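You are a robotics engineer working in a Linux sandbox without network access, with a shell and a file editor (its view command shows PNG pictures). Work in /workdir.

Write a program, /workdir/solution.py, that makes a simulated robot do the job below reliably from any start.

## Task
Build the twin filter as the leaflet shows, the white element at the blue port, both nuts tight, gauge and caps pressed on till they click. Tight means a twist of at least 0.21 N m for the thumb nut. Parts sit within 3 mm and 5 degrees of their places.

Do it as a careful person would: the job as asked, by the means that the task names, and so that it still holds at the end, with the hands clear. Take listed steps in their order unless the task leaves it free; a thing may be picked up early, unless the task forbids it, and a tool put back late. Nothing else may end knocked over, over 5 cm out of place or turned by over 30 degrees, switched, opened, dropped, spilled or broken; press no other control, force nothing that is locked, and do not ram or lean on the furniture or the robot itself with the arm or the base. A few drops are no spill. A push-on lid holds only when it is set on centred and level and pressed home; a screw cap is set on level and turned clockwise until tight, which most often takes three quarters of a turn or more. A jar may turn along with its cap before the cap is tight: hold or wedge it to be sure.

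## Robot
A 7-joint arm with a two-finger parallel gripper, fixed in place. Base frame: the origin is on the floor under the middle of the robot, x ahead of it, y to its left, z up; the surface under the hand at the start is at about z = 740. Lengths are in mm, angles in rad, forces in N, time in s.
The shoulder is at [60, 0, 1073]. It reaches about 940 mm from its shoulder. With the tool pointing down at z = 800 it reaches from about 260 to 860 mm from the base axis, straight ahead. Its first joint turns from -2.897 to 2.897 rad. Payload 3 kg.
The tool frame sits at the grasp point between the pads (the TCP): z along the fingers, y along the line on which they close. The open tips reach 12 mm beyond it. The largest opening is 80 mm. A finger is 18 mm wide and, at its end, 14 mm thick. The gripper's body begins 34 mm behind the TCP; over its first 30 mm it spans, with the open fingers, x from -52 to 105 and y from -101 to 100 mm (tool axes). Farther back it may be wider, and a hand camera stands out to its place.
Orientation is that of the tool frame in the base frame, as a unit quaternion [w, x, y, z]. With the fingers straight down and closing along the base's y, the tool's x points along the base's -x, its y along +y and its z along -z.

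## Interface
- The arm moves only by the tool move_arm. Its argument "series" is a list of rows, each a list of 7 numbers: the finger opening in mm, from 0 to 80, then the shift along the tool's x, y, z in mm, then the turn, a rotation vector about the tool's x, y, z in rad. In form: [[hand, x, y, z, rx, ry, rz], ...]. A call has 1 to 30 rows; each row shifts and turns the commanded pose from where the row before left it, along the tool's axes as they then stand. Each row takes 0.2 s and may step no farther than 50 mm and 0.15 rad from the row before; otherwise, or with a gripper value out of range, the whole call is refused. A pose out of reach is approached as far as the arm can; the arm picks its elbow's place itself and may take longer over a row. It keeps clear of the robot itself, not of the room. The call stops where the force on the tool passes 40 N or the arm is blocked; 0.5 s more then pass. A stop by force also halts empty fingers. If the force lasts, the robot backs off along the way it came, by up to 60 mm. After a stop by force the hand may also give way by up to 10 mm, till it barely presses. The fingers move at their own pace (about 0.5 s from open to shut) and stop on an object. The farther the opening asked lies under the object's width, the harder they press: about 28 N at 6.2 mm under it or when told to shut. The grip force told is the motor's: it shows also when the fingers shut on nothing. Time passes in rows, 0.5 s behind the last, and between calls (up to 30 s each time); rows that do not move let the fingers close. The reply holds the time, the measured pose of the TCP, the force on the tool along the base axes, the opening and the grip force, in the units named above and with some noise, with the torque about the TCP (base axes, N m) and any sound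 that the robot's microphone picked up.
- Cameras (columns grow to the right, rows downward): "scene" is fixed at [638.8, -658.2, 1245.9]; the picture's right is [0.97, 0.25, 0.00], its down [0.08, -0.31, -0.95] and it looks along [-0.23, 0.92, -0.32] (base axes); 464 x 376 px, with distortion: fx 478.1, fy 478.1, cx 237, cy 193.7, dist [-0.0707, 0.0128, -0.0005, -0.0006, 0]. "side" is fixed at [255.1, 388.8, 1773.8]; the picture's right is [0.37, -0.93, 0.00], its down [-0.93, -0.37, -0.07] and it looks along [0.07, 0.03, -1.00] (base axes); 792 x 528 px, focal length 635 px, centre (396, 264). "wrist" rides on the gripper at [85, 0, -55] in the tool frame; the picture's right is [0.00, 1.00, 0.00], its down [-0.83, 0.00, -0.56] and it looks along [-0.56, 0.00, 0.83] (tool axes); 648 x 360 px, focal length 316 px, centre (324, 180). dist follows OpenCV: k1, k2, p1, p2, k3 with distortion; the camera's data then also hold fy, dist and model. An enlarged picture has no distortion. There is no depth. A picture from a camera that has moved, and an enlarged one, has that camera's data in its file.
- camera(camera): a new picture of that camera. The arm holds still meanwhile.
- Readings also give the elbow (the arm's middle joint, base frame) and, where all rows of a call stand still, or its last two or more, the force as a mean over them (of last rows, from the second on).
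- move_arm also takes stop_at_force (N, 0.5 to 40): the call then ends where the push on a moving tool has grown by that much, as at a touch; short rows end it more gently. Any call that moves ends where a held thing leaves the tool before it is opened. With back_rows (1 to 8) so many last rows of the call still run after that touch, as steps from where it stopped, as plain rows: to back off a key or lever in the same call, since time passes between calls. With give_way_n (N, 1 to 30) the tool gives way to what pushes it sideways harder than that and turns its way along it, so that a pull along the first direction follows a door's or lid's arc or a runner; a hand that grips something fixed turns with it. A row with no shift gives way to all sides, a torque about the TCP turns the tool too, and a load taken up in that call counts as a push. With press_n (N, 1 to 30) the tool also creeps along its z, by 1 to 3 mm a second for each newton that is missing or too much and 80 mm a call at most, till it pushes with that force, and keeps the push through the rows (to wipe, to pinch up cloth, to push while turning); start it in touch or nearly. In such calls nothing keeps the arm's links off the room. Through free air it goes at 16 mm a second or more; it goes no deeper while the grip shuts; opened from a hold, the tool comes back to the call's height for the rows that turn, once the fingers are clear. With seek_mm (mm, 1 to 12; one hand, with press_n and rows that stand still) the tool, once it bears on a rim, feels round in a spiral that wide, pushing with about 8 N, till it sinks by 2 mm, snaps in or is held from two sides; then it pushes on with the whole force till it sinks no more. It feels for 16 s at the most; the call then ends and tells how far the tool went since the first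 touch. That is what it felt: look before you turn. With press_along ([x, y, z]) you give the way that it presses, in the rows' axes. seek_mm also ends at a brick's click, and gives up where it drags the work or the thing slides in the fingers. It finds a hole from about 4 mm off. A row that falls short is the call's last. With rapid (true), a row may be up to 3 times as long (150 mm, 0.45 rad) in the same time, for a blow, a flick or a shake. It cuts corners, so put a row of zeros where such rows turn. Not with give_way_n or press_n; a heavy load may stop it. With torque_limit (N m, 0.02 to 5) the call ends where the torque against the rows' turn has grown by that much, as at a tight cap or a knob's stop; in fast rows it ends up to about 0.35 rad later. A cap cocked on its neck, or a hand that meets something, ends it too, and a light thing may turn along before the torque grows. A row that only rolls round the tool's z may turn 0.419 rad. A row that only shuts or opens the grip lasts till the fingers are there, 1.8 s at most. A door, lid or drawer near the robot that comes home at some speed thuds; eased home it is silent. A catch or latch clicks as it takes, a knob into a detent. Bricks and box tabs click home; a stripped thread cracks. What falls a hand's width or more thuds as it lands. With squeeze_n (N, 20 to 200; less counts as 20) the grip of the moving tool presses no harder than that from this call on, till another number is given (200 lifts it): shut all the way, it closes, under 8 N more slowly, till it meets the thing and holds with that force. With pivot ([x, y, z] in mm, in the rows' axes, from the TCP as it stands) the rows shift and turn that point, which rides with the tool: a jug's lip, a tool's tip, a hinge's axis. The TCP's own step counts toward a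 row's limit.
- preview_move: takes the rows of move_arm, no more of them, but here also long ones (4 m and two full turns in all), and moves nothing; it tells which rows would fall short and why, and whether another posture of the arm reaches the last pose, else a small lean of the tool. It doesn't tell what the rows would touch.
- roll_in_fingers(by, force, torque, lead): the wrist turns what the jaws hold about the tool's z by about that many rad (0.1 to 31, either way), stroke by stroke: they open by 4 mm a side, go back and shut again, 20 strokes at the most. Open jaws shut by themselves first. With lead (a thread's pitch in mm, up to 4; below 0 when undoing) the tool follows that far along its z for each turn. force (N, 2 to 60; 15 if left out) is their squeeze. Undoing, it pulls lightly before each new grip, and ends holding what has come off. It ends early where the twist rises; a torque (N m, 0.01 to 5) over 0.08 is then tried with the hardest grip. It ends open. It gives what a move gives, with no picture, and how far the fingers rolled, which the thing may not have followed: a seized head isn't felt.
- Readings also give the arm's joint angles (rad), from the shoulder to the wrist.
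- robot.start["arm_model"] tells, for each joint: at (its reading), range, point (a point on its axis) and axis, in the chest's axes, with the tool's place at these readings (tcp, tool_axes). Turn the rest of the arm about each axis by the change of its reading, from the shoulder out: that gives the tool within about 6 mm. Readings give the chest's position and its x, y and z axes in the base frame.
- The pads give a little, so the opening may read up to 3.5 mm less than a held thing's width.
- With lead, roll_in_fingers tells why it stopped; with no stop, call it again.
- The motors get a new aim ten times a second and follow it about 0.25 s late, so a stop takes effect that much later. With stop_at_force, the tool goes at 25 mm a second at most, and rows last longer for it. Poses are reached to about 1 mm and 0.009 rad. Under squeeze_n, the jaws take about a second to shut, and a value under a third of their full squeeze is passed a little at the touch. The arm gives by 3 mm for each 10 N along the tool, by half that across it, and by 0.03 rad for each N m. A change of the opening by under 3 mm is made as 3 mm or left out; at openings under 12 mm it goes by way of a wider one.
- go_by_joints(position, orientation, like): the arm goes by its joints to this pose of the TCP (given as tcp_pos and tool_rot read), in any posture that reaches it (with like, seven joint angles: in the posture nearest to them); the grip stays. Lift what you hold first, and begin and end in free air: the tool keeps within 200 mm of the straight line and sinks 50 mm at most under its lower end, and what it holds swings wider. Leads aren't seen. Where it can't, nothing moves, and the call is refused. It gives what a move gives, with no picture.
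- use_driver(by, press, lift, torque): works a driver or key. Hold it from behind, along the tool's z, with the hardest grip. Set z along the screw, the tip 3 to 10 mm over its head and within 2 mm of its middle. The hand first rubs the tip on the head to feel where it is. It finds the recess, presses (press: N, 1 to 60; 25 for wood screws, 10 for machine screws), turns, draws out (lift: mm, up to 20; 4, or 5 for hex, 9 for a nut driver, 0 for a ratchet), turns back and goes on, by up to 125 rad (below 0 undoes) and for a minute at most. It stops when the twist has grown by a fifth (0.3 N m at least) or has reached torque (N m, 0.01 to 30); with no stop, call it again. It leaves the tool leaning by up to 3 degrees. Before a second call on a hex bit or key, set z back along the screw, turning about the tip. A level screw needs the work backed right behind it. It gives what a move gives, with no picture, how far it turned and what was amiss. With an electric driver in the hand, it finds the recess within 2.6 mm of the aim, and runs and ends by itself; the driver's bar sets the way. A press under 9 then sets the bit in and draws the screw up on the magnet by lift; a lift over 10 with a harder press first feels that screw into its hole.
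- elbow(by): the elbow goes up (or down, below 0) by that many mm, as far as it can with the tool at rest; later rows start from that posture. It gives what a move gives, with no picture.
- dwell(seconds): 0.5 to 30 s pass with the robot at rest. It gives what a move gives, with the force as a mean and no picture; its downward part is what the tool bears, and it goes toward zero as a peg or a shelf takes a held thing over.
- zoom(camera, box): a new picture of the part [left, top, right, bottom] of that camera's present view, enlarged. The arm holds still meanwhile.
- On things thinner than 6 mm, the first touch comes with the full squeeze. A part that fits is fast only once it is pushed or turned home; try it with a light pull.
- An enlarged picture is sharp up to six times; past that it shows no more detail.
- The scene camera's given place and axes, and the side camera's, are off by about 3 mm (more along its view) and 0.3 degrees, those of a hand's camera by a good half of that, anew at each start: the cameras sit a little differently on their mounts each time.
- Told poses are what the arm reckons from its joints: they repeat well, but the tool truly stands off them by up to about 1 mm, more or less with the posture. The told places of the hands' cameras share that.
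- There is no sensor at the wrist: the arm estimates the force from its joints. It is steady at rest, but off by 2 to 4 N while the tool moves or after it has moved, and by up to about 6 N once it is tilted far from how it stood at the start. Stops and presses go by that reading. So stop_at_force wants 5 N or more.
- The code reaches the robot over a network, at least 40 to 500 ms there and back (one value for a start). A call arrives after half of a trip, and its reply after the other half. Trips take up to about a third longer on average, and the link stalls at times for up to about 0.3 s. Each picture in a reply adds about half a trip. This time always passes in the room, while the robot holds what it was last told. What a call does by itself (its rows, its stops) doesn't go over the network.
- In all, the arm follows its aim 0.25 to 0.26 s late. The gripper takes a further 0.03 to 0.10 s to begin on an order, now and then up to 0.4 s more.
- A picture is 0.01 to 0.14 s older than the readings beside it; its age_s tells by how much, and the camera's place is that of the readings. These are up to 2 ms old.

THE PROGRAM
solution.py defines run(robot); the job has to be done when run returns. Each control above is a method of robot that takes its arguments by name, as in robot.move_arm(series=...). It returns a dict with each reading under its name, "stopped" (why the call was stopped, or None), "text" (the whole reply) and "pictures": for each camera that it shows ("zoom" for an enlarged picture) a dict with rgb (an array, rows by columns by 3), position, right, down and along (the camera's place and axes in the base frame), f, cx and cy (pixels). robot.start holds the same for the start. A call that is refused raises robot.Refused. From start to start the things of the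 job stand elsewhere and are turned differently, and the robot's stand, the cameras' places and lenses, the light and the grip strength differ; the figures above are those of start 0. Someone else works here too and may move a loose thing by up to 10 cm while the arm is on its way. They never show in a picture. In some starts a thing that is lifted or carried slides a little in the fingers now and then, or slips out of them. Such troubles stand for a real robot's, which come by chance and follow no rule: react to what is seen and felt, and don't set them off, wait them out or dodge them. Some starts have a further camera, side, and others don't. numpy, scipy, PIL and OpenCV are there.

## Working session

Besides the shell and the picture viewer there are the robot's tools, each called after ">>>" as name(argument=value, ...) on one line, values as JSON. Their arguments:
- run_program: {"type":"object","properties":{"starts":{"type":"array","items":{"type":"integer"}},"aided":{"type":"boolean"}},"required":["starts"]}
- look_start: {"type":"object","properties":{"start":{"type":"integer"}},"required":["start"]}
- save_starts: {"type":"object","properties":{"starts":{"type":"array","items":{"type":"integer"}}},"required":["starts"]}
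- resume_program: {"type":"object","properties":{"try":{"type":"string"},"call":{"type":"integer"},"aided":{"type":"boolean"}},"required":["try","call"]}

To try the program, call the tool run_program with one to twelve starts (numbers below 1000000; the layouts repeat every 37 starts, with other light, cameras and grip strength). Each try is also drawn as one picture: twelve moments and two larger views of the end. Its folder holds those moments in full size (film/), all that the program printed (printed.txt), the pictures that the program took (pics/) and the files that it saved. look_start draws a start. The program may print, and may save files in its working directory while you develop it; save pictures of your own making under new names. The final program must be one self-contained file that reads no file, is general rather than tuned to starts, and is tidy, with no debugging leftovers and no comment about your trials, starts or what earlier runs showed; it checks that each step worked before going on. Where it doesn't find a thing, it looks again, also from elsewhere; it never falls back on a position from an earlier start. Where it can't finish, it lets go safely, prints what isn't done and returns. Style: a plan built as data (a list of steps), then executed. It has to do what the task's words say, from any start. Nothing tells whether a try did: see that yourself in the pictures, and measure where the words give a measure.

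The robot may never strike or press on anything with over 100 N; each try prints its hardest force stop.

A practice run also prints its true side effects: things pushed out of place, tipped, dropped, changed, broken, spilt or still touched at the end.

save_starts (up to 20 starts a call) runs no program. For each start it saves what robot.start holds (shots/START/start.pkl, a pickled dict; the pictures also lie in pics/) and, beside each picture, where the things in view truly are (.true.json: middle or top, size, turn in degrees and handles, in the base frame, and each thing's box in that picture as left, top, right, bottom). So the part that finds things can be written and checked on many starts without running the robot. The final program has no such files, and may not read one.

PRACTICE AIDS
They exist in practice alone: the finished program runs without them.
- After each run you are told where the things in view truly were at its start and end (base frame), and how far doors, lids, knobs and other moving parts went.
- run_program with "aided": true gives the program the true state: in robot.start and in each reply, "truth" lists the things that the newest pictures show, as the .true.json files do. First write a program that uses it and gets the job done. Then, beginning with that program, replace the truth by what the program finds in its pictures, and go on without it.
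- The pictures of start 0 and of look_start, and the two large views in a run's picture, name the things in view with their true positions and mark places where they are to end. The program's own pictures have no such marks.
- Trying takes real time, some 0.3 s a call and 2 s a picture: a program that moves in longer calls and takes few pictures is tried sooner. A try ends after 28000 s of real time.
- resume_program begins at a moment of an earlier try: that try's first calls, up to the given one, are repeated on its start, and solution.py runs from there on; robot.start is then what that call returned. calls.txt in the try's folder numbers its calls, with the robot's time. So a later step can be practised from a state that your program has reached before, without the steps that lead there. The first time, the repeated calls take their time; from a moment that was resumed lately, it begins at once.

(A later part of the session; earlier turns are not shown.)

```bash
cd /workdir/dev; wc -l main.py; sed -n 1,480p main.py
```

```text
1324 main.py
"""Builds the twin filter, by the hand camera and the arm's sense of force.

Lengths are in mm, angles in rad and forces in N; places are in the base frame.
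"""
from contextlib import suppress
from dataclasses import dataclass
from functools import lru_cache

import cv2
import numpy as np
from scipy.optimize import least_squares
from scipy.spatial.transform import Rotation

# ------------------------------------------------------------------ the kit and the plan

BENCH, RACK_TOP = 740.0, 753.0
INF = np.inf


@dataclass(frozen=True)
class Kind:
    """A kind of part. All are round and wait upright."""
    name: str
    radius: float
    height: float
    grip: float      # how far under its top face the TCP takes it
    profile: tuple   # its edges in section, from the top round to the bottom: (radius, depth)
    rims: tuple      # the radii of the edges that show from afar
    face: tuple      # the radii between which its colour is read
    colour: tuple    # the bounds of that colour, as Overview.tones gives it
    count: int = 1
    rests: tuple = (np.pi / 2,)      # its tilts when it has fallen on its side

    @property
    def circles(self):
        """The edges of its top face."""
        return tuple(edge for edge in self.profile if edge[1] < 2.5)

    @property
    def width(self):
        """What the fingers close on: a ring is taken by its cord."""
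        return self.height if self is RING else 2 * self.radius

    @property
    def reversible(self):
        return self.profile == both_ends(self.height, *self.circles)

    def drop(self, tilt):
        """How far its lowest point lies under the middle of its top face."""
        return max(depth * np.cos(tilt) + radius * abs(np.sin(tilt))
                   for radius, depth in (*self.profile, (0, self.height)))


def both_ends(height, *edges):
    return edges + tuple((radius, height - depth) for radius, depth in edges[::-1])


WHITE = ((0.35, -0.3, -0.25), (INF, -0.06, 0.25))
STEEL = ((-0.5, -0.3, -0.25), (INF, -0.07, 0.25))
BLACK = ((-INF, -0.3, -0.25), (0.15, -0.07, 0.25))
SHADE = ((-INF, -0.17, -0.25), (-0.1, INF, 0.25))
BRASS = ((-0.3, -0.2, 0.0), (INF, INF, INF))
BLUE = ((-INF, -INF, -INF), (INF, INF, -0.35))
RED = ((-INF, -INF, 0.35), (INF, -0.2, INF))

ELEMENT = (21, 55, 1, both_ends(55, (10.6, 1), (11.8, 0), (21, 0.5)), (21, 11), (13, 19))
CAP = (10.5, 22, 0, ((8.5, 0), (10.5, 2), (10.5, 22), (8.2, 22), (7, 21.3)), (10.3,), (0, 8))

RING = Kind("seal ring", 29, 4, -4.5, ((27, 2),), (25, 29), (26, 28), RED, 2, ())
CORE = Kind("support core", 10, 55, 1, both_ends(55, (4.6, 1.4), (5.8, 0), (8.8, 0), (10, 1.4)),
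            (10, 5), (6.5, 9), STEEL, 2)
WHITE_ELEMENT = Kind("white element", *ELEMENT, WHITE)
BLACK_ELEMENT = Kind("black element", *ELEMENT, BLACK)
TUBE = Kind("tube", 28, 70, 6, both_ends(70, (25, 1.3), (25.8, 0), (28, 0.7)), (28, 25.5), (0, 22), SHADE, 2)
LID = Kind("lid", 28, 16, -4.5,
           ((4.4, 0.3), (27.1, 0), (28, 1), (28, 8), (24.4, 8), (24.4, 14.7), (23.1, 16), (5.9, 16), (4.3, 14.7)),
           (28, 4.75), (8, 25), STEEL, 2)
NUT = Kind("thumb nut", 15, 17, 2, ((4.2, 0), (14, 0), (15, 1), (15, 11), (9, 11), (9, 17), (4.2, 17)),
           (15, 4), (7, 13), BRASS, 2)
GAUGE = Kind("gauge", 19, 33, 0, ((17, 0), (19, 1.6), (19, 13), (12, 17), (12, 33), (5, 33)),
             (19, 16.5), (0, 13), WHITE, 1, (np.pi / 2, 1.23))
BLUE_CAP = Kind("blue cap", *CAP, BLUE)
RED_CAP = Kind("red cap", *CAP, RED)
KINDS = (RING, CORE, WHITE_ELEMENT, BLACK_ELEMENT, TUBE, LID, NUT, GAUGE, BLUE_CAP, RED_CAP)


@dataclass(frozen=True)
class Site:
    """A stud or a nipple on the manifold."""
    name: str
    at: tuple        # along and across the manifold, from its middle
    top: float       # the height of its tip
    radius: float
    tip: tuple       # the edges of its tip, as Kind.circles
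    foot: tuple      # the edges to aim by, and their height


PLATE, PLATE_TOP = (145, 50), 766
BOSS_RADIUS, BOSS_TOP = 24.3, 777
STUD = (863, 4, ((3, 0), (4, 1)), (((22.5, 0), (24.3, 1.8)), BOSS_TOP))
PORT = (785, 7, ((5.3, 0), (6.8, 1.5)), (((5.3, 0), (6.8, 1.5), (12, 15)), 785))
BLUE_PORT = Site("blue port", (-118, 12), *PORT)
BLUE_STUD = Site("stud at the blue port", (-55, 12), *STUD)
GAUGE_PORT = Site("gauge port", (0, -30), 785, 5, ((3.3, 0), (4.8, 1.5)), (((3.3, 0), (4.8, 1.5)), 785))
RED_STUD = Site("stud at the red port", (55, 12), *STUD)
RED_PORT = Site("red port", (118, 12), *PORT)
SITES = (BLUE_PORT, BLUE_STUD, GAUGE_PORT, RED_STUD, RED_PORT)


@dataclass(frozen=True)
class Step:
    action: str      # the method of Job that fits the part
    kind: Kind
    site: Site
    top: float       # the height of the part's top face once it is home


PLAN = [
    Step("lay_on", RING, BLUE_STUD, 770),
    Step("lay_on", RING, RED_STUD, 770),
    Step("slide_on", CORE, BLUE_STUD, 832),
    Step("slide_on", CORE, RED_STUD, 832),
    Step("slide_on", WHITE_ELEMENT, BLUE_STUD, 832),
    Step("slide_on", BLACK_ELEMENT, RED_STUD, 832),
    Step("slide_on", TUBE, BLUE_STUD, 840),
    Step("slide_on", TUBE, RED_STUD, 840),
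    Step("slide_on", LID, BLUE_STUD, 849),
    Step("slide_on", LID, RED_STUD, 849),
    Step("screw_on", NUT, BLUE_STUD, 866),
    Step("screw_on", NUT, RED_STUD, 866),
    Step("press_on", GAUGE, GAUGE_PORT, 804),
    Step("press_on", BLUE_CAP, BLUE_PORT, 793),
    Step("press_on", RED_CAP, RED_PORT, 793),
]

TRIES = 7            # for each step
NUT_TORQUE = 0.35    # N m
NUT_PITCH = 1.25
CLICKS = ("snap", "click")
RING_LEAN = 0.6      # lets the stud pass the hand while a ring goes down it
CLEAR = 880.0        # over everything on the manifold
LOOK = 895.0         # the TCP's height for a close look
CRUISE = 955.0       # the empty hand's height on the way
CARRY_STRIDE = 30    # per row, with a part in the fingers


class Setback(Exception):
    """Something didn't go as meant."""


# ------------------------------------------------------------------ geometry

UP = np.array([0.0, 0.0, 1.0])


def turn(vector):
    return Rotation.from_rotvec(vector).as_matrix()


def unit(angle):
    return np.array([np.cos(angle), np.sin(angle)])


def attitude(yaw, lean=0.0):
    """Tool axes with the camera side toward yaw, and the fingers leaning that way."""
    x = np.array([*unit(yaw), 0.0])
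    return np.stack([x, np.cross(x, UP), -UP], 1) @ turn([0, lean, 0])


def all_round(lean):
    return [attitude(yaw, lean) for yaw in np.arange(0, 2 * np.pi, 0.07)]


def yaw_and_lean(axes):
    yaw = np.arctan2(axes[0, 1], -axes[1, 1])
    return yaw, np.arctan2(axes[:2, 2] @ unit(yaw), -axes[2, 2])


def on_manifold(pose, at):
    """The place of a point of a manifold that stands at pose (x, y, yaw)."""
    return pose[:2] + at[0] * unit(pose[2]) + at[1] * unit(pose[2] + np.pi / 2)


def off_plate(pose, places):
    """How far places lie outside the manifold's plate."""
    ways = (places[..., :2] - pose[:2]) @ np.array([unit(pose[2]), unit(pose[2] + np.pi / 2)]).T
    return (np.abs(ways) - PLATE).max(-1)


def shell(x0, x1, y0, y1, z0, z1):
    """Points on the sides and the front of a box in the tool frame."""
    sides = [np.linspace(a, b, int((b - a) / 7) + 2) for a, b in ((x0, x1), (y0, y1), (z0, z1))]
    points = np.stack(np.meshgrid(*sides, indexing="ij"), -1)
    outer = np.ones(points.shape[:3], bool)
    outer[1:-1, 1:-1, :-1] = False
    return points[outer]


CAMERA = np.array([85.0, 0.0, -55.0])
BODY = np.vstack([shell(*box) for box in (
    (-18, 18, -102, 102, -45, -35), (-21, 21, -102, 102, -70, -62), (-25, 25, -102, 102, -95, -88),
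    (-52, -29, -16, 16, -84, -46), (88, 102, -13, 13, -56, -49), (76, 111, -13, 13, -84, -58),
    (30, 80, -6, 6, -84, -72), (-44, 44, -30, 30, -114, -108))])
NECK = np.array([[*(54 * unit(angle)), z] for angle in np.arange(0, 6.2, 0.39) for z in range(-130, -300, -20)])
KNUCKLE = np.array([turn([0, 0, yaw]) @ turn([0, tilt, 0]) @ [0, 0, -70]
                    for yaw in np.arange(0, 6.2, 0.52) for tilt in (0.2, 0.6, 1.0, 1.4)])
FINGER = np.vstack([shell(*box) for box in (
    (-9.5, 9.5, 0, 14.5, -7, 12), (-11, 11, 8, 21, -20, -8), (-11, 11, 12, 27, -34, -18))])


def hand_points(opening):
    finger = FINGER + [0, opening / 2, 0]
    return np.vstack([NECK, BODY, finger, finger * [1, -1, 1]])


# ------------------------------------------------------------------ seeing

class View:
    """A picture of the hand camera, and where it was taken from."""

    def __init__(self, picture, tool_axes, mount):
        self.picture, self.tool_axes, self.fields = picture, tool_axes, {}
        self.logs = np.log(picture["rgb"].astype(np.float32) + 10)
        self.correct(mount)

    def correct(self, mount):
        """Allows for the camera's shift and turn on its mount (tool axes)."""
        told, tool = self.picture, self.tool_axes
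        axes = np.array([told["right"], told["down"], told["along"]]) @ tool @ turn(-mount[3:]) @ tool.T
        lens = np.array([[told["f"], 0, told["cx"] - 0.5], [0, told["f"], told["cy"] - 0.5], [0, 0, 1]])
        self.eye = told["position"] + tool @ mount[:3]
        self.matrix = lens @ axes

    def project(self, points):
        rays = (points - self.eye) @ self.matrix.T
        return rays[..., :2] / rays[..., 2:]

    def ground(self, pixels, z):
        """The points at height z that these pixels show."""
        rays = np.insert(pixels, 2, 1, -1) @ np.linalg.inv(self.matrix).T
        return self.eye + rays * (z - self.eye[2]) / rays[..., 2:]

    def field(self, point, blur, cord):
        """How strongly edges, or a ring's red cord, run across each direction, at a scale of blur mm."""
        if (blur, cord) not in self.fields:
            scale = self.picture["f"] / np.linalg.norm(point - self.eye)
            self.fields[blur, cord] = self.cord(2.3 * scale) if cord else self.edges(max(1.0, blur * scale))
        return self.fields[blur, cord]

    def edges(self, sigma):
        xx, yy, xy = gradient_products(cv2.GaussianBlur(self.logs, (0, 0), sigma))
        peak = cv2.dilate(xx + yy, np.ones((2 * int(1.5 * sigma) + 1,) * 2))
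        return cv2.merge([xx - yy, 2 * xy]) / (peak + (0.04 / sigma) ** 2)[..., None]

    def cord(self, sigma):
        red = cv2.GaussianBlur(np.clip((self.logs[..., 0] - self.logs[..., 1] - 0.3) * 5, 0, 1), (0, 0), sigma)
        xx, yy, xy = (cv2.Sobel(red, -1, *order) / 4 for order in ((2, 0), (0, 2), (1, 1)))
        return cv2.merge([yy - xx, -2 * xy]) * sigma ** 2 / 0.45


def gradient_products(image):
    gx, gy = cv2.Scharr(image, -1, 1, 0) / 32, cv2.Scharr(image, -1, 0, 1) / 32
    return (gx * gx).sum(-1), (gy * gy).sum(-1), (gx * gy).sum(-1)


def outline(profile, eye):
    """Points on the edges of a round thing that show from eye, and the edges' directions (its own frame)."""
    out = unit(np.linspace(0, 2 * np.pi, 40, endpoint=False)).T
    section = [(0, profile[0][1]), *profile, (0, profile[-1][1])]
    points, along, faces = [], [], []
    for (r0, d0), (r1, d1) in zip(section, section[1:]):
        behind = (r1 - r0) * (eye[2] - d0)
        faces.append(((d1 - d0) * (out @ eye[:2] - r0) > behind) & (behind <= 0))
        if r0 == r1 and r0 < np.hypot(*eye[:2]):        # a wall shows by its two sides
            for side in (-1, 1):
                angle = np.arctan2(eye[1], eye[0]) + side * np.arccos(r0 / np.hypot(*eye[:2]))
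                depths = np.arange(d0 + 0.7, d1, 1.5)
                points += [[*(r0 * unit(angle)), depth] for depth in depths]
                along += [[0, 0, 1]] * len(depths)
    for (radius, depth), before, after in zip(profile, faces, faces[1:]):
        points += [[radius * x, radius * y, depth] for x, y in out[before | after]]
        along += [[-y, x, 0] for x, y in out[before | after]]
    return np.array(points), np.array(along)


def agreement(views, profile, axes, tops, blur):
    """The share of a round thing's outline that the views show, for each of these places of its top."""
    middle, shares = tops.mean(0), 0
    for view in views:
        points, along = (part @ axes.T for part in outline(profile, (view.eye - middle) @ axes))
        way = view.project(middle + points + 0.1 * along) - view.project(middle + points)
        across = np.float32(-unit(2 * np.arctan2(way[:, 1], way[:, 0])).T)
        rays = np.float32((tops - view.eye) @ view.matrix.T)[:, None] + np.float32(points @ view.matrix.T)
        field = view.field(middle, blur, profile == RING.profile)
        seen = cv2.remap(field, rays[..., :2] / rays[..., 2:], None, cv2.INTER_LINEAR)
        shares = shares + seen.reshape(len(tops), -1) @ across.ravel() / len(points)
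    return shares / len(views)


def ticks(span, step):
    return np.arange(-np.ceil(span / step), np.ceil(span / step) + 1) * step


def lattice(spans, step):
    return np.stack(np.meshgrid(*(ticks(span, step) for span in spans)), -1).reshape(-1, len(spans))


def fit(views, profile, top, spans, axes=attitude(0), lean=0.0):
    """Fits a round thing to the views, and gives the middle of its top, its lean and the share seen.

    It searches by spans along the three axes and, in mm at its far edge, in lean about the second.
    """
    size, spans, best = np.hypot(*np.max(profile, 0)), np.array(spans, float), 0
    for step in (1.6, 0.5, 0.2) if profile == RING.profile else (0.8, 0.2):
        tops, leans = top + lattice(spans[:3], step) @ axes.T, lean + ticks(spans[3], step) / size
        shares = np.array([agreement(views, profile, axes @ turn([0, one, 0]), tops, 0.65 * step) for one in leans])
        i, j = np.unravel_index(shares.argmax(), shares.shape)
        top, lean, best, spans = tops[j], leans[i], max(best, shares.max()), np.minimum(spans, 1.25 * step)
    return top, lean, best


class Overview(View):
    """A whole picture from high up, with its colours taken against the bench's green."""
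    FINGERS = np.array([[278, 252], [378, 252], [386, 300], [440, 360], [216, 360], [270, 300]])

    def __init__(self, picture, tool_axes, mount, green=None):
        super().__init__(picture, tool_axes, mount)
        r, g, b = cv2.split(self.logs)
        tones = cv2.merge([(r + g + b) / 3, g - (r + b) / 2, r - b])      # lightness, greenness and warmth
        soft = cv2.blur(tones, (3, 3))
        hue, spread = ((0.2, 0), (0.11, 0.3)) if green is None else (green, (0.05, 0.1))
        greens = (np.abs(soft[..., 1:] - hue) < spread).all(-1)
        bench = np.median(soft[greens], 0) if greens.sum() > 2000 else np.float32([4.7, *hue])
        self.green = bench[1:] if greens.mean() > 0.25 else green
        self.tones = tones - bench
        light, greenness, warmth = cv2.split(soft - bench)
        self.valid = np.pad(np.ones(np.subtract(light.shape, 4), np.float32), 2)
        cv2.fillPoly(self.valid, [self.FINGERS], 0)
        self.bare = self.valid * ((greenness > -0.085) & (np.abs(warmth) < 0.2) & (light < 0.5))


class Chart:
    """The bench from above, put together from overviews."""
    CELL = 1.5

    def __init__(self, views):
        self.views = views
        eyes = np.array([view.eye[:2] for view in views])
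        self.corner = eyes.min(0) - 440
        self.size = tuple(((eyes.max(0) + 440 - self.corner) / self.CELL).astype(int))
        y, x = np.mgrid[-36:37, -36:37].astype(np.float32) * self.CELL
        self.radius, self.angle = np.hypot(x, y), np.arctan2(y, x)
        self.free = self.covered = self.heights = None

    def place(self, row, column):
        return self.corner + self.CELL * np.stack([column, row], -1)

    def read(self, image, places):
        column, row = np.clip((places[..., :2] - self.corner) / self.CELL, 0, np.subtract(self.size, 1)).T
        return image[row.astype(int), column.astype(int)]

    def flatten(self, view, image, z):
        cells = np.c_[self.CELL * np.eye(3)[:, :2], [*self.corner, z] - view.eye]
        return cv2.warpPerspective(image, view.matrix @ cells, self.size,
                                   flags=cv2.INTER_LINEAR | cv2.WARP_INVERSE_MAP)

    @lru_cache(maxsize=1)
    def layer(self, z):
        """The mean over the views, at height z, of edge directions, bare bench and tones."""
        total, weight = 0, 1e-3
        for view in self.views:
            tones = self.flatten(view, view.tones, z)
            valid = cv2.erode(self.flatten(view, view.valid, z), None)[..., None]
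            xx, yy, xy = gradient_products(tones)
            strength = xx + yy + 0.04 ** 2
            total = total + valid * cv2.merge([(xx - yy) / strength, 2 * xy / strength,
                                               self.flatten(view, view.bare, z), *cv2.split(tones)])
            weight = weight + valid
        total = total / weight
        return total[..., :2], total[..., 2], total[..., 3:]

    def band(self, image, inner, outer):
        kernel = np.float32((self.radius >= inner) & (self.radius <= outer))
        return cv2.filter2D(image, -1, kernel / kernel.sum())

    def peaks(self, score, least, apart):
        """The highest scores that lie so far apart, with their places."""
        found = []
        while score.max() > least and len(found) < 8:
            row, column = np.unravel_index(score.argmax(), score.shape)
            found.append((score.max(), self.place(row, column)))
            cv2.circle(score, (int(column), int(row)), int(apart / self.CELL), 0, -1)
        return found

    def sightings(self, kind, floor, leeway):
        """The likeliest places of upright parts of a kind, as (score, top); leeway eases the tests."""
        z = floor + kind.height
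        edges, bare, tones = self.layer(z)
        score = 0
        for radius in kind.rims:
            ring = np.exp(-(self.radius - radius) ** 2 / 2)
            ring /= ring.sum() * len(kind.rims)
            score += cv2.filter2D(edges[..., 0], -1, ring * np.cos(2 * self.angle))
            score += cv2.filter2D(edges[..., 1], -1, ring * np.sin(2 * self.angle))
        colour = self.band(tones, *kind.face)
        score *= ((colour + leeway / 2 > kind.colour[0]) & (colour - leeway / 2 < kind.colour[1])).all(-1)
        if kind is not RING:
            score *= self.band(bare, kind.radius + 5, kind.radius + 20) > 0.25 - leeway
        return [(value, np.array([*place, z])) for value, place in self.peaks(score, 0.42 - leeway, 18)]

    def rails(self, ring):
        """The direction of the rack under a ring."""
        edges, best = self.layer(RACK_TOP - 5)[0], (0, 0.0)
        strip = np.mgrid[-25:106:3, -46:47].reshape(2, -1).T      # the rack runs on to one side of the ring
        for angle in np.radians(np.arange(0, 360, 6)):
            field = self.read(edges, on_manifold(np.array([*ring[:2], angle]), strip.T[..., None])).mean(0)
            best = max(best, (-field @ unit(2 * angle), np.arctan2(-field[1], -field[0]) / 2))
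        return best[1]

    def manifold(self):
        """The pose of the plate: a rectangle with bare bench round it, blue at its first end."""
        _, bare, tones = self.layer(PLATE_TOP)
        coarse = cv2.resize(bare, None, fx=0.5, fy=0.5, interpolation=cv2.INTER_AREA)
        offsets = np.mgrid[-60:61, -60:61][::-1].transpose(1, 2, 0) * 2 * self.CELL
        best = (0.45, None)
        for yaw in np.radians(np.arange(0, 180, 2)):
            outside = np.maximum(np.abs(offsets @ unit(yaw)) - PLATE[0],
                                 np.abs(offsets @ unit(yaw + np.pi / 2)) - PLATE[1])
            border, inside = (outside > 0) & (outside < 12), (outside < 0) & (outside > -12)
            score = cv2.filter2D(coarse, -1, np.float32(border / border.sum() - inside / inside.sum()))
            if score.max() > best[0]:
                row, column = np.unravel_index(score.argmax(), score.shape)
                best = (score.max(), np.array([*self.place(2 * row + 0.5, 2 * column + 0.5), yaw]))
        if best[1] is None:
            return None
        warmth = self.band(tones[..., 2], 0, 14)

        def contrast(pose):
            ports = np.array([on_manifold(pose, port.at) for port in (BLUE_PORT, RED_PORT)])
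            return np.diff(self.read(warmth, ports))[0]
        return max(best[1], best[1] + [0, 0, np.pi], key=contrast)

    def scenery(self, manifold, hub):
        """Maps the bare bench, what covers it off the manifold, and large things such as the leaflet."""
        def disc(diameter):
            return cv2.getStructuringElement(cv2.MORPH_ELLIPSE, (int(diameter / self.CELL) | 1,) * 2)

        def shifted(image, way):
            return cv2.warpAffine(image, np.c_[np.eye(2), way / self.CELL], self.size)

        def anywhere(masks):
            return np.uint8(np.max([self.flatten(view, mask, BENCH) for view, mask in masks], 0) > 0.5)
        bare = anywhere((view, view.bare) for view in self.views)
        _, labels, stats, _ = cv2.connectedComponentsWithStats(cv2.morphologyEx(bare, cv2.MORPH_OPEN, disc(10)))
        cells = np.argwhere(labels == 1 + stats[1:, cv2.CC_STAT_AREA].argmax())
        ways = self.place(*cells.T) - hub
        back = ways[np.linalg.norm(ways, axis=1).argmin()]
        back /= np.linalg.norm(back)
        bench = cv2.fillConvexPoly(np.zeros_like(bare), cv2.convexHull(np.int32(cells[:, ::-1])), 1)
        tall = (bench | shifted(bench, 200 * back)) & anywhere((view, view.valid) for view in self.views) & (1 - bare)
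        tones = self.layer(BENCH)[2]
        tall[(tones[..., 0] < -0.2) & (tones[..., 2] > -0.25)] = 0
        plate = [on_manifold(manifold, np.add(PLATE, 15) * way) for way in ((1, 1), (1, -1), (-1, -1), (-1, 1))]
        self.covered = cv2.erode(bench, disc(20)) & (1 - bare)
        for mask in (tall, self.covered):
            cv2.fillConvexPoly(mask, np.int32((plate - self.corner) / self.CELL), 0)
        tall = cv2.morphologyEx(tall, cv2.MORPH_CLOSE, disc(8))
        tall &= cv2.dilate(cv2.morphologyEx(tall, cv2.MORPH_OPEN, disc(66)), disc(32))
        tall = cv2.dilate(cv2.morphologyEx(tall, cv2.MORPH_CLOSE, disc(40)), disc(10))
        self.heights, deep = BENCH + 15.0 * tall, tall
        for depth in range(4, 132, 4):      # the leaflet leans back, away from the robot
            deep = deep & shifted(tall, depth * back)
            self.heights += 8 * deep
        self.free = cv2.distanceTransform(bare & bench, cv2.DIST_L2, 5) * self.CELL

    def leftovers(self, parts, known=np.zeros((0, 2))):
        """The covered places that are neither these parts nor near the known places."""
        mask = np.zeros_like(self.covered)
        mask[tuple(np.clip(np.int32((known - self.corner) / self.CELL), 0, np.subtract(self.size, 1)).T[::-1])] = 1
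        mask = cv2.dilate(mask, None, iterations=3)
```

```bash
cd /workdir/dev; sed -n 480,900p main.py
```

```text
        mask = cv2.dilate(mask, None, iterations=3)
        for part in parts:
            cv2.circle(mask, np.int32((part.middle[:2] - self.corner) / self.CELL).tolist(),
                       int((part.kind.radius + 8) / self.CELL), 1, -1)
        return self.covered & (1 - mask)


# ------------------------------------------------------------------ the arm

class Arm:
    """Moves the hand between poses of the base frame, and takes pictures with it."""
    TWISTS = (-1.7, 3.3)     # the range of the hand's yaw, from where the camera faces the robot

    def __init__(self, robot):
        self.robot = robot
        self.sounds = ""
        self.note(robot.start)
        self.aimed = self.axes       # the commanded attitude, along which the rows are counted
        self.opening = min(80.0, self.gap)
        self.shoulder = np.add(robot.start["chest position"], robot.start["arm_model"]["point"][0])
        self.mount = np.zeros(6)     # the camera's shift and turn on the hand
        self.green = None            # the bench's hue to that camera
        self.lens = View(robot.start["pictures"]["wrist"], self.axes, self.mount).matrix @ self.axes

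    def note(self, reply):
        w, *xyz = reply["tool_rot"]
        self.at, self.axes = np.array(reply["tcp_pos"], float), Rotation.from_quat([*xyz, w]).as_matrix()
        self.gap, self.stopped, self.joints = reply["finger_gap"], reply.get("stopped"), reply["joint angles"]
        self.sounds += str(reply.get("heard", ""))
        return reply

    def polar(self, at, axes):
        """A pose as bearing, radius and height about the shoulder, and the hand's twist and lean."""
        x, y = at[:2] - self.shoulder[:2]
        bearing, (yaw, lean) = np.arctan2(y, x), yaw_and_lean(axes)
        twist = (yaw - bearing - np.pi + 2.35) % (2 * np.pi) - 2.35
        return np.array([bearing, np.hypot(x, y), at[2], twist, lean])

    def pose(self, bearing, radius, z, twist, lean):
        at = np.array([*(self.shoulder[:2] + radius * unit(bearing)), z])
        return at, attitude(bearing + np.pi + twist, lean)

    def wrist(self, at, axes):
        """Where the wrist joint is in a pose."""
        behind = at - 210 * axes[:, 2]
        outward = np.cross(axes[:, 2], np.cross(behind - self.shoulder, axes[:, 2]))
        side = np.sign(outward[:2] @ (at - self.shoulder)[:2])
        return behind - 88 * side * outward / np.linalg.norm(outward)

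    def reach_to_spare(self, at, axes):
        """How far a pose lies within what the elbow and the wrist allow, in mm."""
        wrist = self.wrist(at, axes) - self.shoulder
        distance, level = np.linalg.norm(wrist), np.linalg.norm(wrist[:2])
        at_wrist = np.arccos(np.clip((393 ** 2 + distance ** 2 - 327 ** 2) / (2 * 393 * distance), -1, 1))
        forearm = np.arctan2(level, -wrist[2]) - at_wrist - 0.21       # from straight down
        bend = forearm - np.arctan2(axes[:2, 2] @ wrist[:2] / level, -axes[2, 2])
        return min(717 - distance, distance - 200, 60 * (bend - 0.1), 60 * (3.0 - bend))

    def move(self, *poses, stride=45.0, **options):
        """Goes straight from pose to pose, and tells whether it got through."""
        at, axes, rows = self.at, self.aimed, []
        for goal, goal_axes in poses:
            spin = Rotation.from_matrix(axes.T @ goal_axes).as_rotvec()
            count = int(np.ceil(max(1, np.linalg.norm(goal - at) / stride, np.linalg.norm(spin) / 0.14)))
            for _ in range(count):
                rows.append([float(v) for v in (self.opening, *((goal - at) / count @ axes), *(spin / count))])
                axes = axes @ turn(spin / count)
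            at = goal
        for first in range(0, len(rows), 30):
            self.note(self.robot.move_arm(series=rows[first:first + 30], **options))
            if self.stopped:
                break
        off = Rotation.from_matrix(axes.T @ self.axes).as_rotvec()
        self.aimed = axes @ turn(off * (0.3 if np.linalg.norm(off) < 0.02 else 1))
        return not self.stopped and self.near(at, 6 + 0.25 * len(rows))

    def near(self, at, limit):
        return np.linalg.norm(self.at - at) < limit

    def go(self, *poses, stride=45.0):
        """A move through free air."""
        if not (self.move(*poses, stride=stride) or not self.stopped and self.near(poses[-1][0], 25)
                and self.move(poses[-1], stride=stride)):
            raise Setback(f"the arm didn't get through ({self.stopped or 'out of reach'})")

    def sweep(self, *corners, stride=44):
        """Goes round the shoulder from one polar pose to the next."""
        here, poses = self.polar(self.at, self.axes), []
        for there in corners:
            way = there - here
            length = np.linalg.norm([way[0] * max(here[1], there[1]), way[1], way[2]])
            count = int(np.ceil(max(length / stride, np.hypot(way[0] + way[3], way[4]) / 0.135)))
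            poses += [self.pose(*(here + way * (i + 1) / count)) for i in range(count)]
            here = there
        self.go(*poses)

    def travel(self, at, axes, z=CRUISE, stride=44):
        """Goes up, round the shoulder at a middling radius with the hand upright, and down to a pose."""
        here, there = self.polar(self.at, self.axes), self.polar(at, axes)
        corners = np.array([here, here, there, there, there])
        corners[:4, 2] = np.maximum(corners[:4, 2], z)
        if abs(here[0] - there[0]) > 0.1 or abs(here[4]) + abs(there[4]) > 0.1:
            corners[1:3, 1], corners[1:3, 4] = np.clip(corners[1:3, 1], 380, 620), 0
        self.sweep(*corners, stride=stride)

    def unwind(self):
        """Goes back to the plain posture, if the elbow or the wrist has wandered off."""
        if abs(self.joints[2]) > 0.9 or abs(self.joints[4]) > 1.6:
            bearing, _, _, twist, _ = self.polar(self.at, self.axes)
            at, axes = self.pose(bearing, 480, 1060, twist, 0.0)
            *xyz, w = Rotation.from_matrix(axes).as_quat().tolist()
            with suppress(Setback):
                self.travel(at, axes)
            with suppress(self.robot.Refused):
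                self.note(self.robot.go_by_joints(position=at.tolist(), orientation=[w, *xyz],
                                                  like=[float(bearing), -0.1, 0, 2.1, 0, 0.7, float(-twist)]))
                self.aimed = self.axes

    def rise(self, z):
        self.go((np.array([*self.at[:2], max(z, self.at[2])]), self.axes), stride=30)

    def hold(self, opening=None, rows=2, **options):
        """Stands still, while the fingers move or the tool presses."""
        self.opening = self.opening if opening is None else opening
        self.note(self.robot.move_arm(series=[[float(self.opening), 0, 0, 0, 0, 0, 0]] * rows, **options))
        if options:
            self.aimed = self.axes

    def press(self, force, rows, **options):
        self.hold(rows=rows, press_n=force, press_along=[float(v) for v in -UP @ self.axes], **options)

    def roll(self, by, lead, **options):
        self.note(self.robot.roll_in_fingers(by=by, lead=lead, **options))
        self.aimed = self.axes

    def overview(self):
        view = Overview(self.robot.camera(camera="wrist")["pictures"]["wrist"], self.axes, self.mount, self.green)
        self.green = view.green
        return view

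    def zoom(self, point, radius):
        """An enlarged picture of what lies within radius of a point, if that is in sight."""
        u, v, depth = self.lens @ ((point - self.at) @ self.axes - CAMERA)
        u, v, half = u / depth, v / depth, max(30, radius * 330 / depth)
        if not (depth > 0 and 10 < u < 638 and 10 < v < 350):
            return None
        box = [max(0, u - 1.8 * half), max(0, v - half), min(648, u + 1.8 * half), min(360, v + half)]
        reply = self.robot.zoom(camera="wrist", box=[float(edge) for edge in box])
        return View(reply["pictures"]["zoom"], self.axes, self.mount)


# ------------------------------------------------------------------ the job

@dataclass(eq=False)
class Part:
    """A loose part."""
    kind: Kind
    top: np.ndarray           # the middle of its top face
    tilt: float = 0.0         # from upright
    heading: float = 0.0      # the way that its top is tilted

    @property
    def axes(self):
        return attitude(self.heading, -self.tilt)

    @property
    def middle(self):
        return self.top + self.axes[:, 2] * self.kind.height / 2

    @property
    def askew(self):
        return 0 < self.tilt < np.pi

    @property
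    def fallen(self):
        return self.tilt > 0.6

    def overlaps(self, other):
        return np.linalg.norm((self.middle - other.middle)[:2]) < 0.8 * (self.kind.radius + other.kind.radius)

    def endwise(self, axes):
        """Whether fingers in this attitude close on its ends."""
        return abs(axes[:, 1] @ self.axes[:, 2]) > 0.7

    def width(self, axes):
        return self.kind.height if self.endwise(axes) else self.kind.width

    def turned(self, angle):
        top = self.middle + turn(angle * UP) @ (self.top - self.middle)
        return Part(self.kind, top, self.tilt, self.heading + angle)

    def neighbours(self):
        """The part in this pose and in those that look much like it."""
        if self.kind is RING:
            return [Part(RING, self.top, tilt, heading) for tilt in (0.0, 0.15, 0.3, 0.4, 0.5)
                    for heading in np.arange(0, 6.2 if tilt else 0.1, 0.26)]
        return [self.turned(angle) for angle in ((0, -0.035, 0.035) if self.askew else (0,))]


@dataclass
class Hold:
    """A part in the fingers."""
    kind: Kind
    top: np.ndarray           # the middle of its top face, in the tool frame
    lean: float               # the hand's lean at which it is upright
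    width: float              # between the fingers
    endwise: bool             # held by its ends, it can be moved but not stood up
    seen: tuple = None        # how the camera last saw it


class Job:
    PLAIN = 0.36     # the share of an outline that counts as seeing a part that stands free
    FAIR = 0.25      # the same for one that has fallen, in any pose
    FAINT = 0.2      # the same for one that is partly hidden, or is steel on steel

    def __init__(self, robot):
        self.arm = Arm(robot)
        self.done = []           # steps
        self.loose = []          # parts
        self.held = None
        self.manifold = None     # its pose
        self.chart = None
        self.clutter = None      # the places that are covered by things other than parts
        self.bumps = []          # posts for what the fingers ran into in the present step
        self.setbacks = 0        # in the present step
        self.at_site = False     # whether the step's part may be on its site
        self.random = np.random.default_rng(0)

    # -------------------------------------------------------------- finding things

    def look_over_bench(self):
        """Overviews of the whole bench; after setbacks they are taken from other places."""
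        arm, views = self.arm, []
        arm.opening = 0
        arm.unwind()
        start = arm.polar(arm.at, arm.axes)
        arm.travel(*arm.pose(start[0], 570, 1110, np.pi / 2, 0.0))
        ahead, seen, station = {0}, set(), 0
        while ahead:
            station = min(ahead, key=lambda k: abs(k - station) + 0.1 * k)
            seen.add(station)
            bearing = start[0] + 0.35 * (station - 0.4 * self.setbacks % 1)
            arm.sweep(np.array([bearing, 570, 1110, np.pi / 2, 0.6]))
            views.append(arm.overview())
            bench = views[-1].ground(np.argwhere(views[-1].bare[::4, ::4])[:, ::-1] * 4.0, BENCH)
            ways = (bench - arm.shoulder)[:, :2] @ [1, 1j] / np.exp(1j * bearing)
            for side, beyond in ((-1, 0.25), (1, -0.05)):       # the fingers hide part of the second side
                goes_on = ((np.abs(ways) < 900) & (side * np.angle(ways) > beyond)).sum() > 300
                if abs(bearing + 0.35 * side) < 2.3 and (goes_on or not any(v.bare.mean() > 0.1 for v in views)):
                    ahead.add(station + side)
            ahead -= seen
        return views

    def survey(self):
        """Finds the manifold and the loose parts."""
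        lost_at, before = self.arm.at, self.loose
        chart = Chart(self.look_over_bench())
        manifold = chart.manifold()
        if manifold is None:
            raise Setback("the manifold wasn't found")
        chart.scenery(manifold, self.arm.shoulder[:2])
        if self.manifold is None or max(np.linalg.norm(self.tip(s, manifold) - self.tip(s)) for s in SITES) > 5:
            self.calibrate(manifold)
        self.chart, self.loose = chart, []
        sighted = self.sort_out()
        if self.clutter is None:
            self.loose = sighted
            self.clutter = chart.place(*np.nonzero(chart.leftovers([p for p in sighted if p.kind is not RING])))
            if self.missing():
                raise Setback(f"no {self.missing()[0].name} was found")
            return
        self.loose = [part for part in sighted if any(
            old.kind is part.kind and not old.tilt and np.linalg.norm(old.top - part.top) < 7 for old in before)]
        for kind in self.missing():
            self.search(kind, lost_at)

    def missing(self):
        """The kind of each part that is neither fitted nor found."""
        known = [thing.kind for thing in self.done + self.loose]
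        return [kind for kind in KINDS for _ in range(kind.count - known.count(kind))]

    def sightings(self, kinds):
        """What looks like an upright part of these kinds off the manifold, the likeliest first."""
        found = [(score, Part(kind, top)) for kind in KINDS if kind in kinds
                 for floor in ((RACK_TOP, BENCH) if kind is RING else (BENCH,))
                 for score, top in self.chart.sightings(kind, floor, 0.025 * max(0, self.setbacks - 1))]
        return [part for _, part in sorted(found, key=lambda one: -one[0]) if off_plate(self.manifold, part.top) > 0]

    def sort_out(self):
        """Gives each spot to the missing part that fits it best."""
        missing, parts = self.missing(), []
        for part in self.sightings(missing):
            if part.kind in missing and not any(part.overlaps(other) for other in parts):
                missing.remove(part.kind)
                parts.append(part)
        return parts

    def search(self, kind, lost_at):
        """Looks for a part that has moved or fallen: at its sightings, at new things on the bench, on the plate."""
        def distance(spot):
            return np.linalg.norm(spot[:2] - lost_at[:2])
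        sighted = [part.top for part in self.sightings([kind]) if not any(map(part.overlaps, self.loose))]
        new = self.chart.band(np.float32(self.chart.leftovers(self.loose, self.clutter)), 0, 14)
        new = sorted((place for _, place in self.chart.peaks(new, 0.2, 45)), key=distance)
        sighted, new = ([spot for spot in spots if np.linalg.norm(spot[:2] - self.arm.shoulder[:2]) < 920]
                        for spots in (sighted, new))
        plate = sorted((on_manifold(self.manifold, (x, 0)) for x in (-108, -36, 36, 108)), key=distance)
        for spot in sighted[:2] + new[:4] + plate:
            if all(np.linalg.norm(spot[:2] - part.middle[:2]) > 12 for part in self.loose) and self.examine(kind, spot):
                return

    def look_round(self, place):
        """Brings the camera to four sides of a place in turn."""
        arm = self.arm
        bearing, radius = arm.polar(np.array([*place[:2], 0]), arm.axes)[:2]
        twists = (-1.5, 0.0, 1.57, 3.1)
        for twist in twists if arm.polar(arm.at, arm.axes)[3] < 0.8 else twists[::-1]:
            arm.travel(*arm.pose(bearing, np.clip(radius, 340, 690), CRUISE, twist, 0.0))
            yield

    def examine(self, kind, spot):
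        """Works out whether and how a part of a kind rests near a spot, and notes it among the loose parts."""
        spot = np.array([*spot[:2], BENCH + 20])
        views = [self.arm.zoom(spot, 58 + max(kind.radius, kind.height / 2)) for _ in self.look_round(spot)]
        part = self.make_out(kind, spot, [view for view in views if view]) if any(views) else None
        if part:
            self.loose.append(part)
        return part

    def make_out(self, kind, spot, views):
        middles = spot + lattice((52, 52, 0), 2.2)
        taken = [(part.middle, part.kind.radius) for part in self.loose] + [(self.tip(site), 10) for site in SITES]
        for place, radius in taken:
            middles = middles[np.linalg.norm((middles - place)[:, :2], axis=1) > radius + 5]
        floors = np.where(off_plate(self.manifold, middles) < 0, PLATE_TOP, BENCH)
        ways = [(0.0, 0.0, floors)]
        if kind is RING:
            ways.append((0.0, 0.0, RACK_TOP))
        elif not kind.reversible:
            ways.append((np.pi, 0.0, floors))
        ways += [(tilt, heading, floors) for tilt in kind.rests
                 for heading in np.arange(0, np.pi if kind.reversible else 2 * np.pi, 0.1)]
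        guesses = []
        for tilt, heading, floor in ways:
            axes = attitude(heading, -tilt)
            tops = middles - axes[:, 2] * kind.height / 2
            tops[:, 2] = floor + kind.drop(tilt)
            shares = agreement(views, kind.profile, axes, tops, 1.4)
            guesses.append((shares.max(), Part(kind, tops[shares.argmax()], tilt, heading)))
        best = (self.FAIR, None)
        for _, guess in sorted(guesses, key=lambda guess: (guess[1].askew, -guess[0]))[:8]:
            for part in guess.neighbours():
                part.top, _, share = fit(views, kind.profile, part.top, (2.4, 2.4, 1.6 * part.askew, 0),
                                         attitude(part.heading), -part.tilt)
                best = max(best, (share - 0.04 * (kind is RING and part.askew), part), key=lambda one: one[0])
        return best[1]

    def tip(self, site, manifold=None):
        return np.array([*on_manifold(self.manifold if manifold is None else manifold, site.at), site.top])

    def landmark(self, site):
        """The edges of the highest thing at a site, and their height."""
        marks = [(step.kind.circles, step.top) for step in self.done if step.site is site]
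        return max([(site.tip, site.top), *marks], key=lambda mark: mark[1])

    def calibrate(self, manifold):
        """Measures the manifold from four sides and, the first time, how the camera sits on the hand."""
        arm, shots = self.arm, []
        for _ in self.look_round(manifold):
            for site in SITES:
                circles, z = self.landmark(site)
                view = arm.zoom(np.array([*on_manifold(manifold, site.at), z]), max(circles)[0] + 15)
                shots += [(site, circles, z, view)] if view else []
        mount, firmness = arm.mount, 1 if self.manifold is None else 100
        for span in (8, 1.5):
            pixels = [view.project(fit([view], circles, np.array([*on_manifold(manifold, site.at), z]),
                                       (span, span, 0, 0))[0]) for site, circles, z, view in shots]

            def misses(guess):
                errors = [(guess[3:] - arm.mount) * np.repeat([0.05, 30], 3) * firmness]
                for (site, _, z, view), pixel in zip(shots, pixels):
                    view.correct(guess[3:])
                    errors.append(view.ground(pixel, z)[:2] - on_manifold(guess[:3], site.at))
                return np.concatenate(errors)
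            result = least_squares(misses, [*manifold, *mount], loss="soft_l1", f_scale=0.3,
                                   x_scale=[1, 1, 0.01, 1, 1, 1, 0.005, 0.005, 0.005])
            manifold, mount = result.x[:3], result.x[3:]
            errors = np.abs(misses(result.x))
        if np.percentile(errors, 75) > 0.6:
            raise Setback("the manifold doesn't look as it should")
        self.manifold, arm.mount = manifold, mount

    @staticmethod
    def look_pose(point, radius, axes, z):
        """The pose at height z in which the camera looks down on a disc as steeply as it can."""
        yaw, lean = yaw_and_lean(axes)
        camera = axes @ CAMERA
        aside = max(0.0, (z + camera[2] - point[2]) * np.tan(0.11 - lean) + radius + 8)
        return np.array([*(point[:2] + aside * unit(yaw) - camera[:2]), z]), axes

    def find(self, circles, point, span, least):
        """Where these circles are seen near a point, or None."""
        view = self.arm.zoom(point, max(circles)[0] + span + 5)
        if view is None:
            return None
        found, _, share = fit([view], circles, point, (span, span, 0, 0))
        return found if share > least else None

    # -------------------------------------------------------------- making room

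    def others(self, part):
        """The loose parts other than this one."""
        return [other for other in self.loose if part is None or np.linalg.norm(other.middle - part.middle) > 1]

    def posts(self, but_part=None, but_site=None):
        """What stands on the bench, as upright cylinders (x, y, radius, top)."""
        posts = [(*part.middle[:2], np.hypot(part.kind.radius, part.askew * part.kind.height / 2) + 1.5,
                  part.top[2] + part.kind.drop(np.pi - part.tilt)) for part in self.others(but_part)]
        posts += [(*self.tip(site)[:2], site.radius, site.top) for site in SITES if site is not but_site]
        posts += [(*self.tip(step.site)[:2], step.kind.radius, step.top) for step in self.done]
        return np.array(posts + self.bumps)
```

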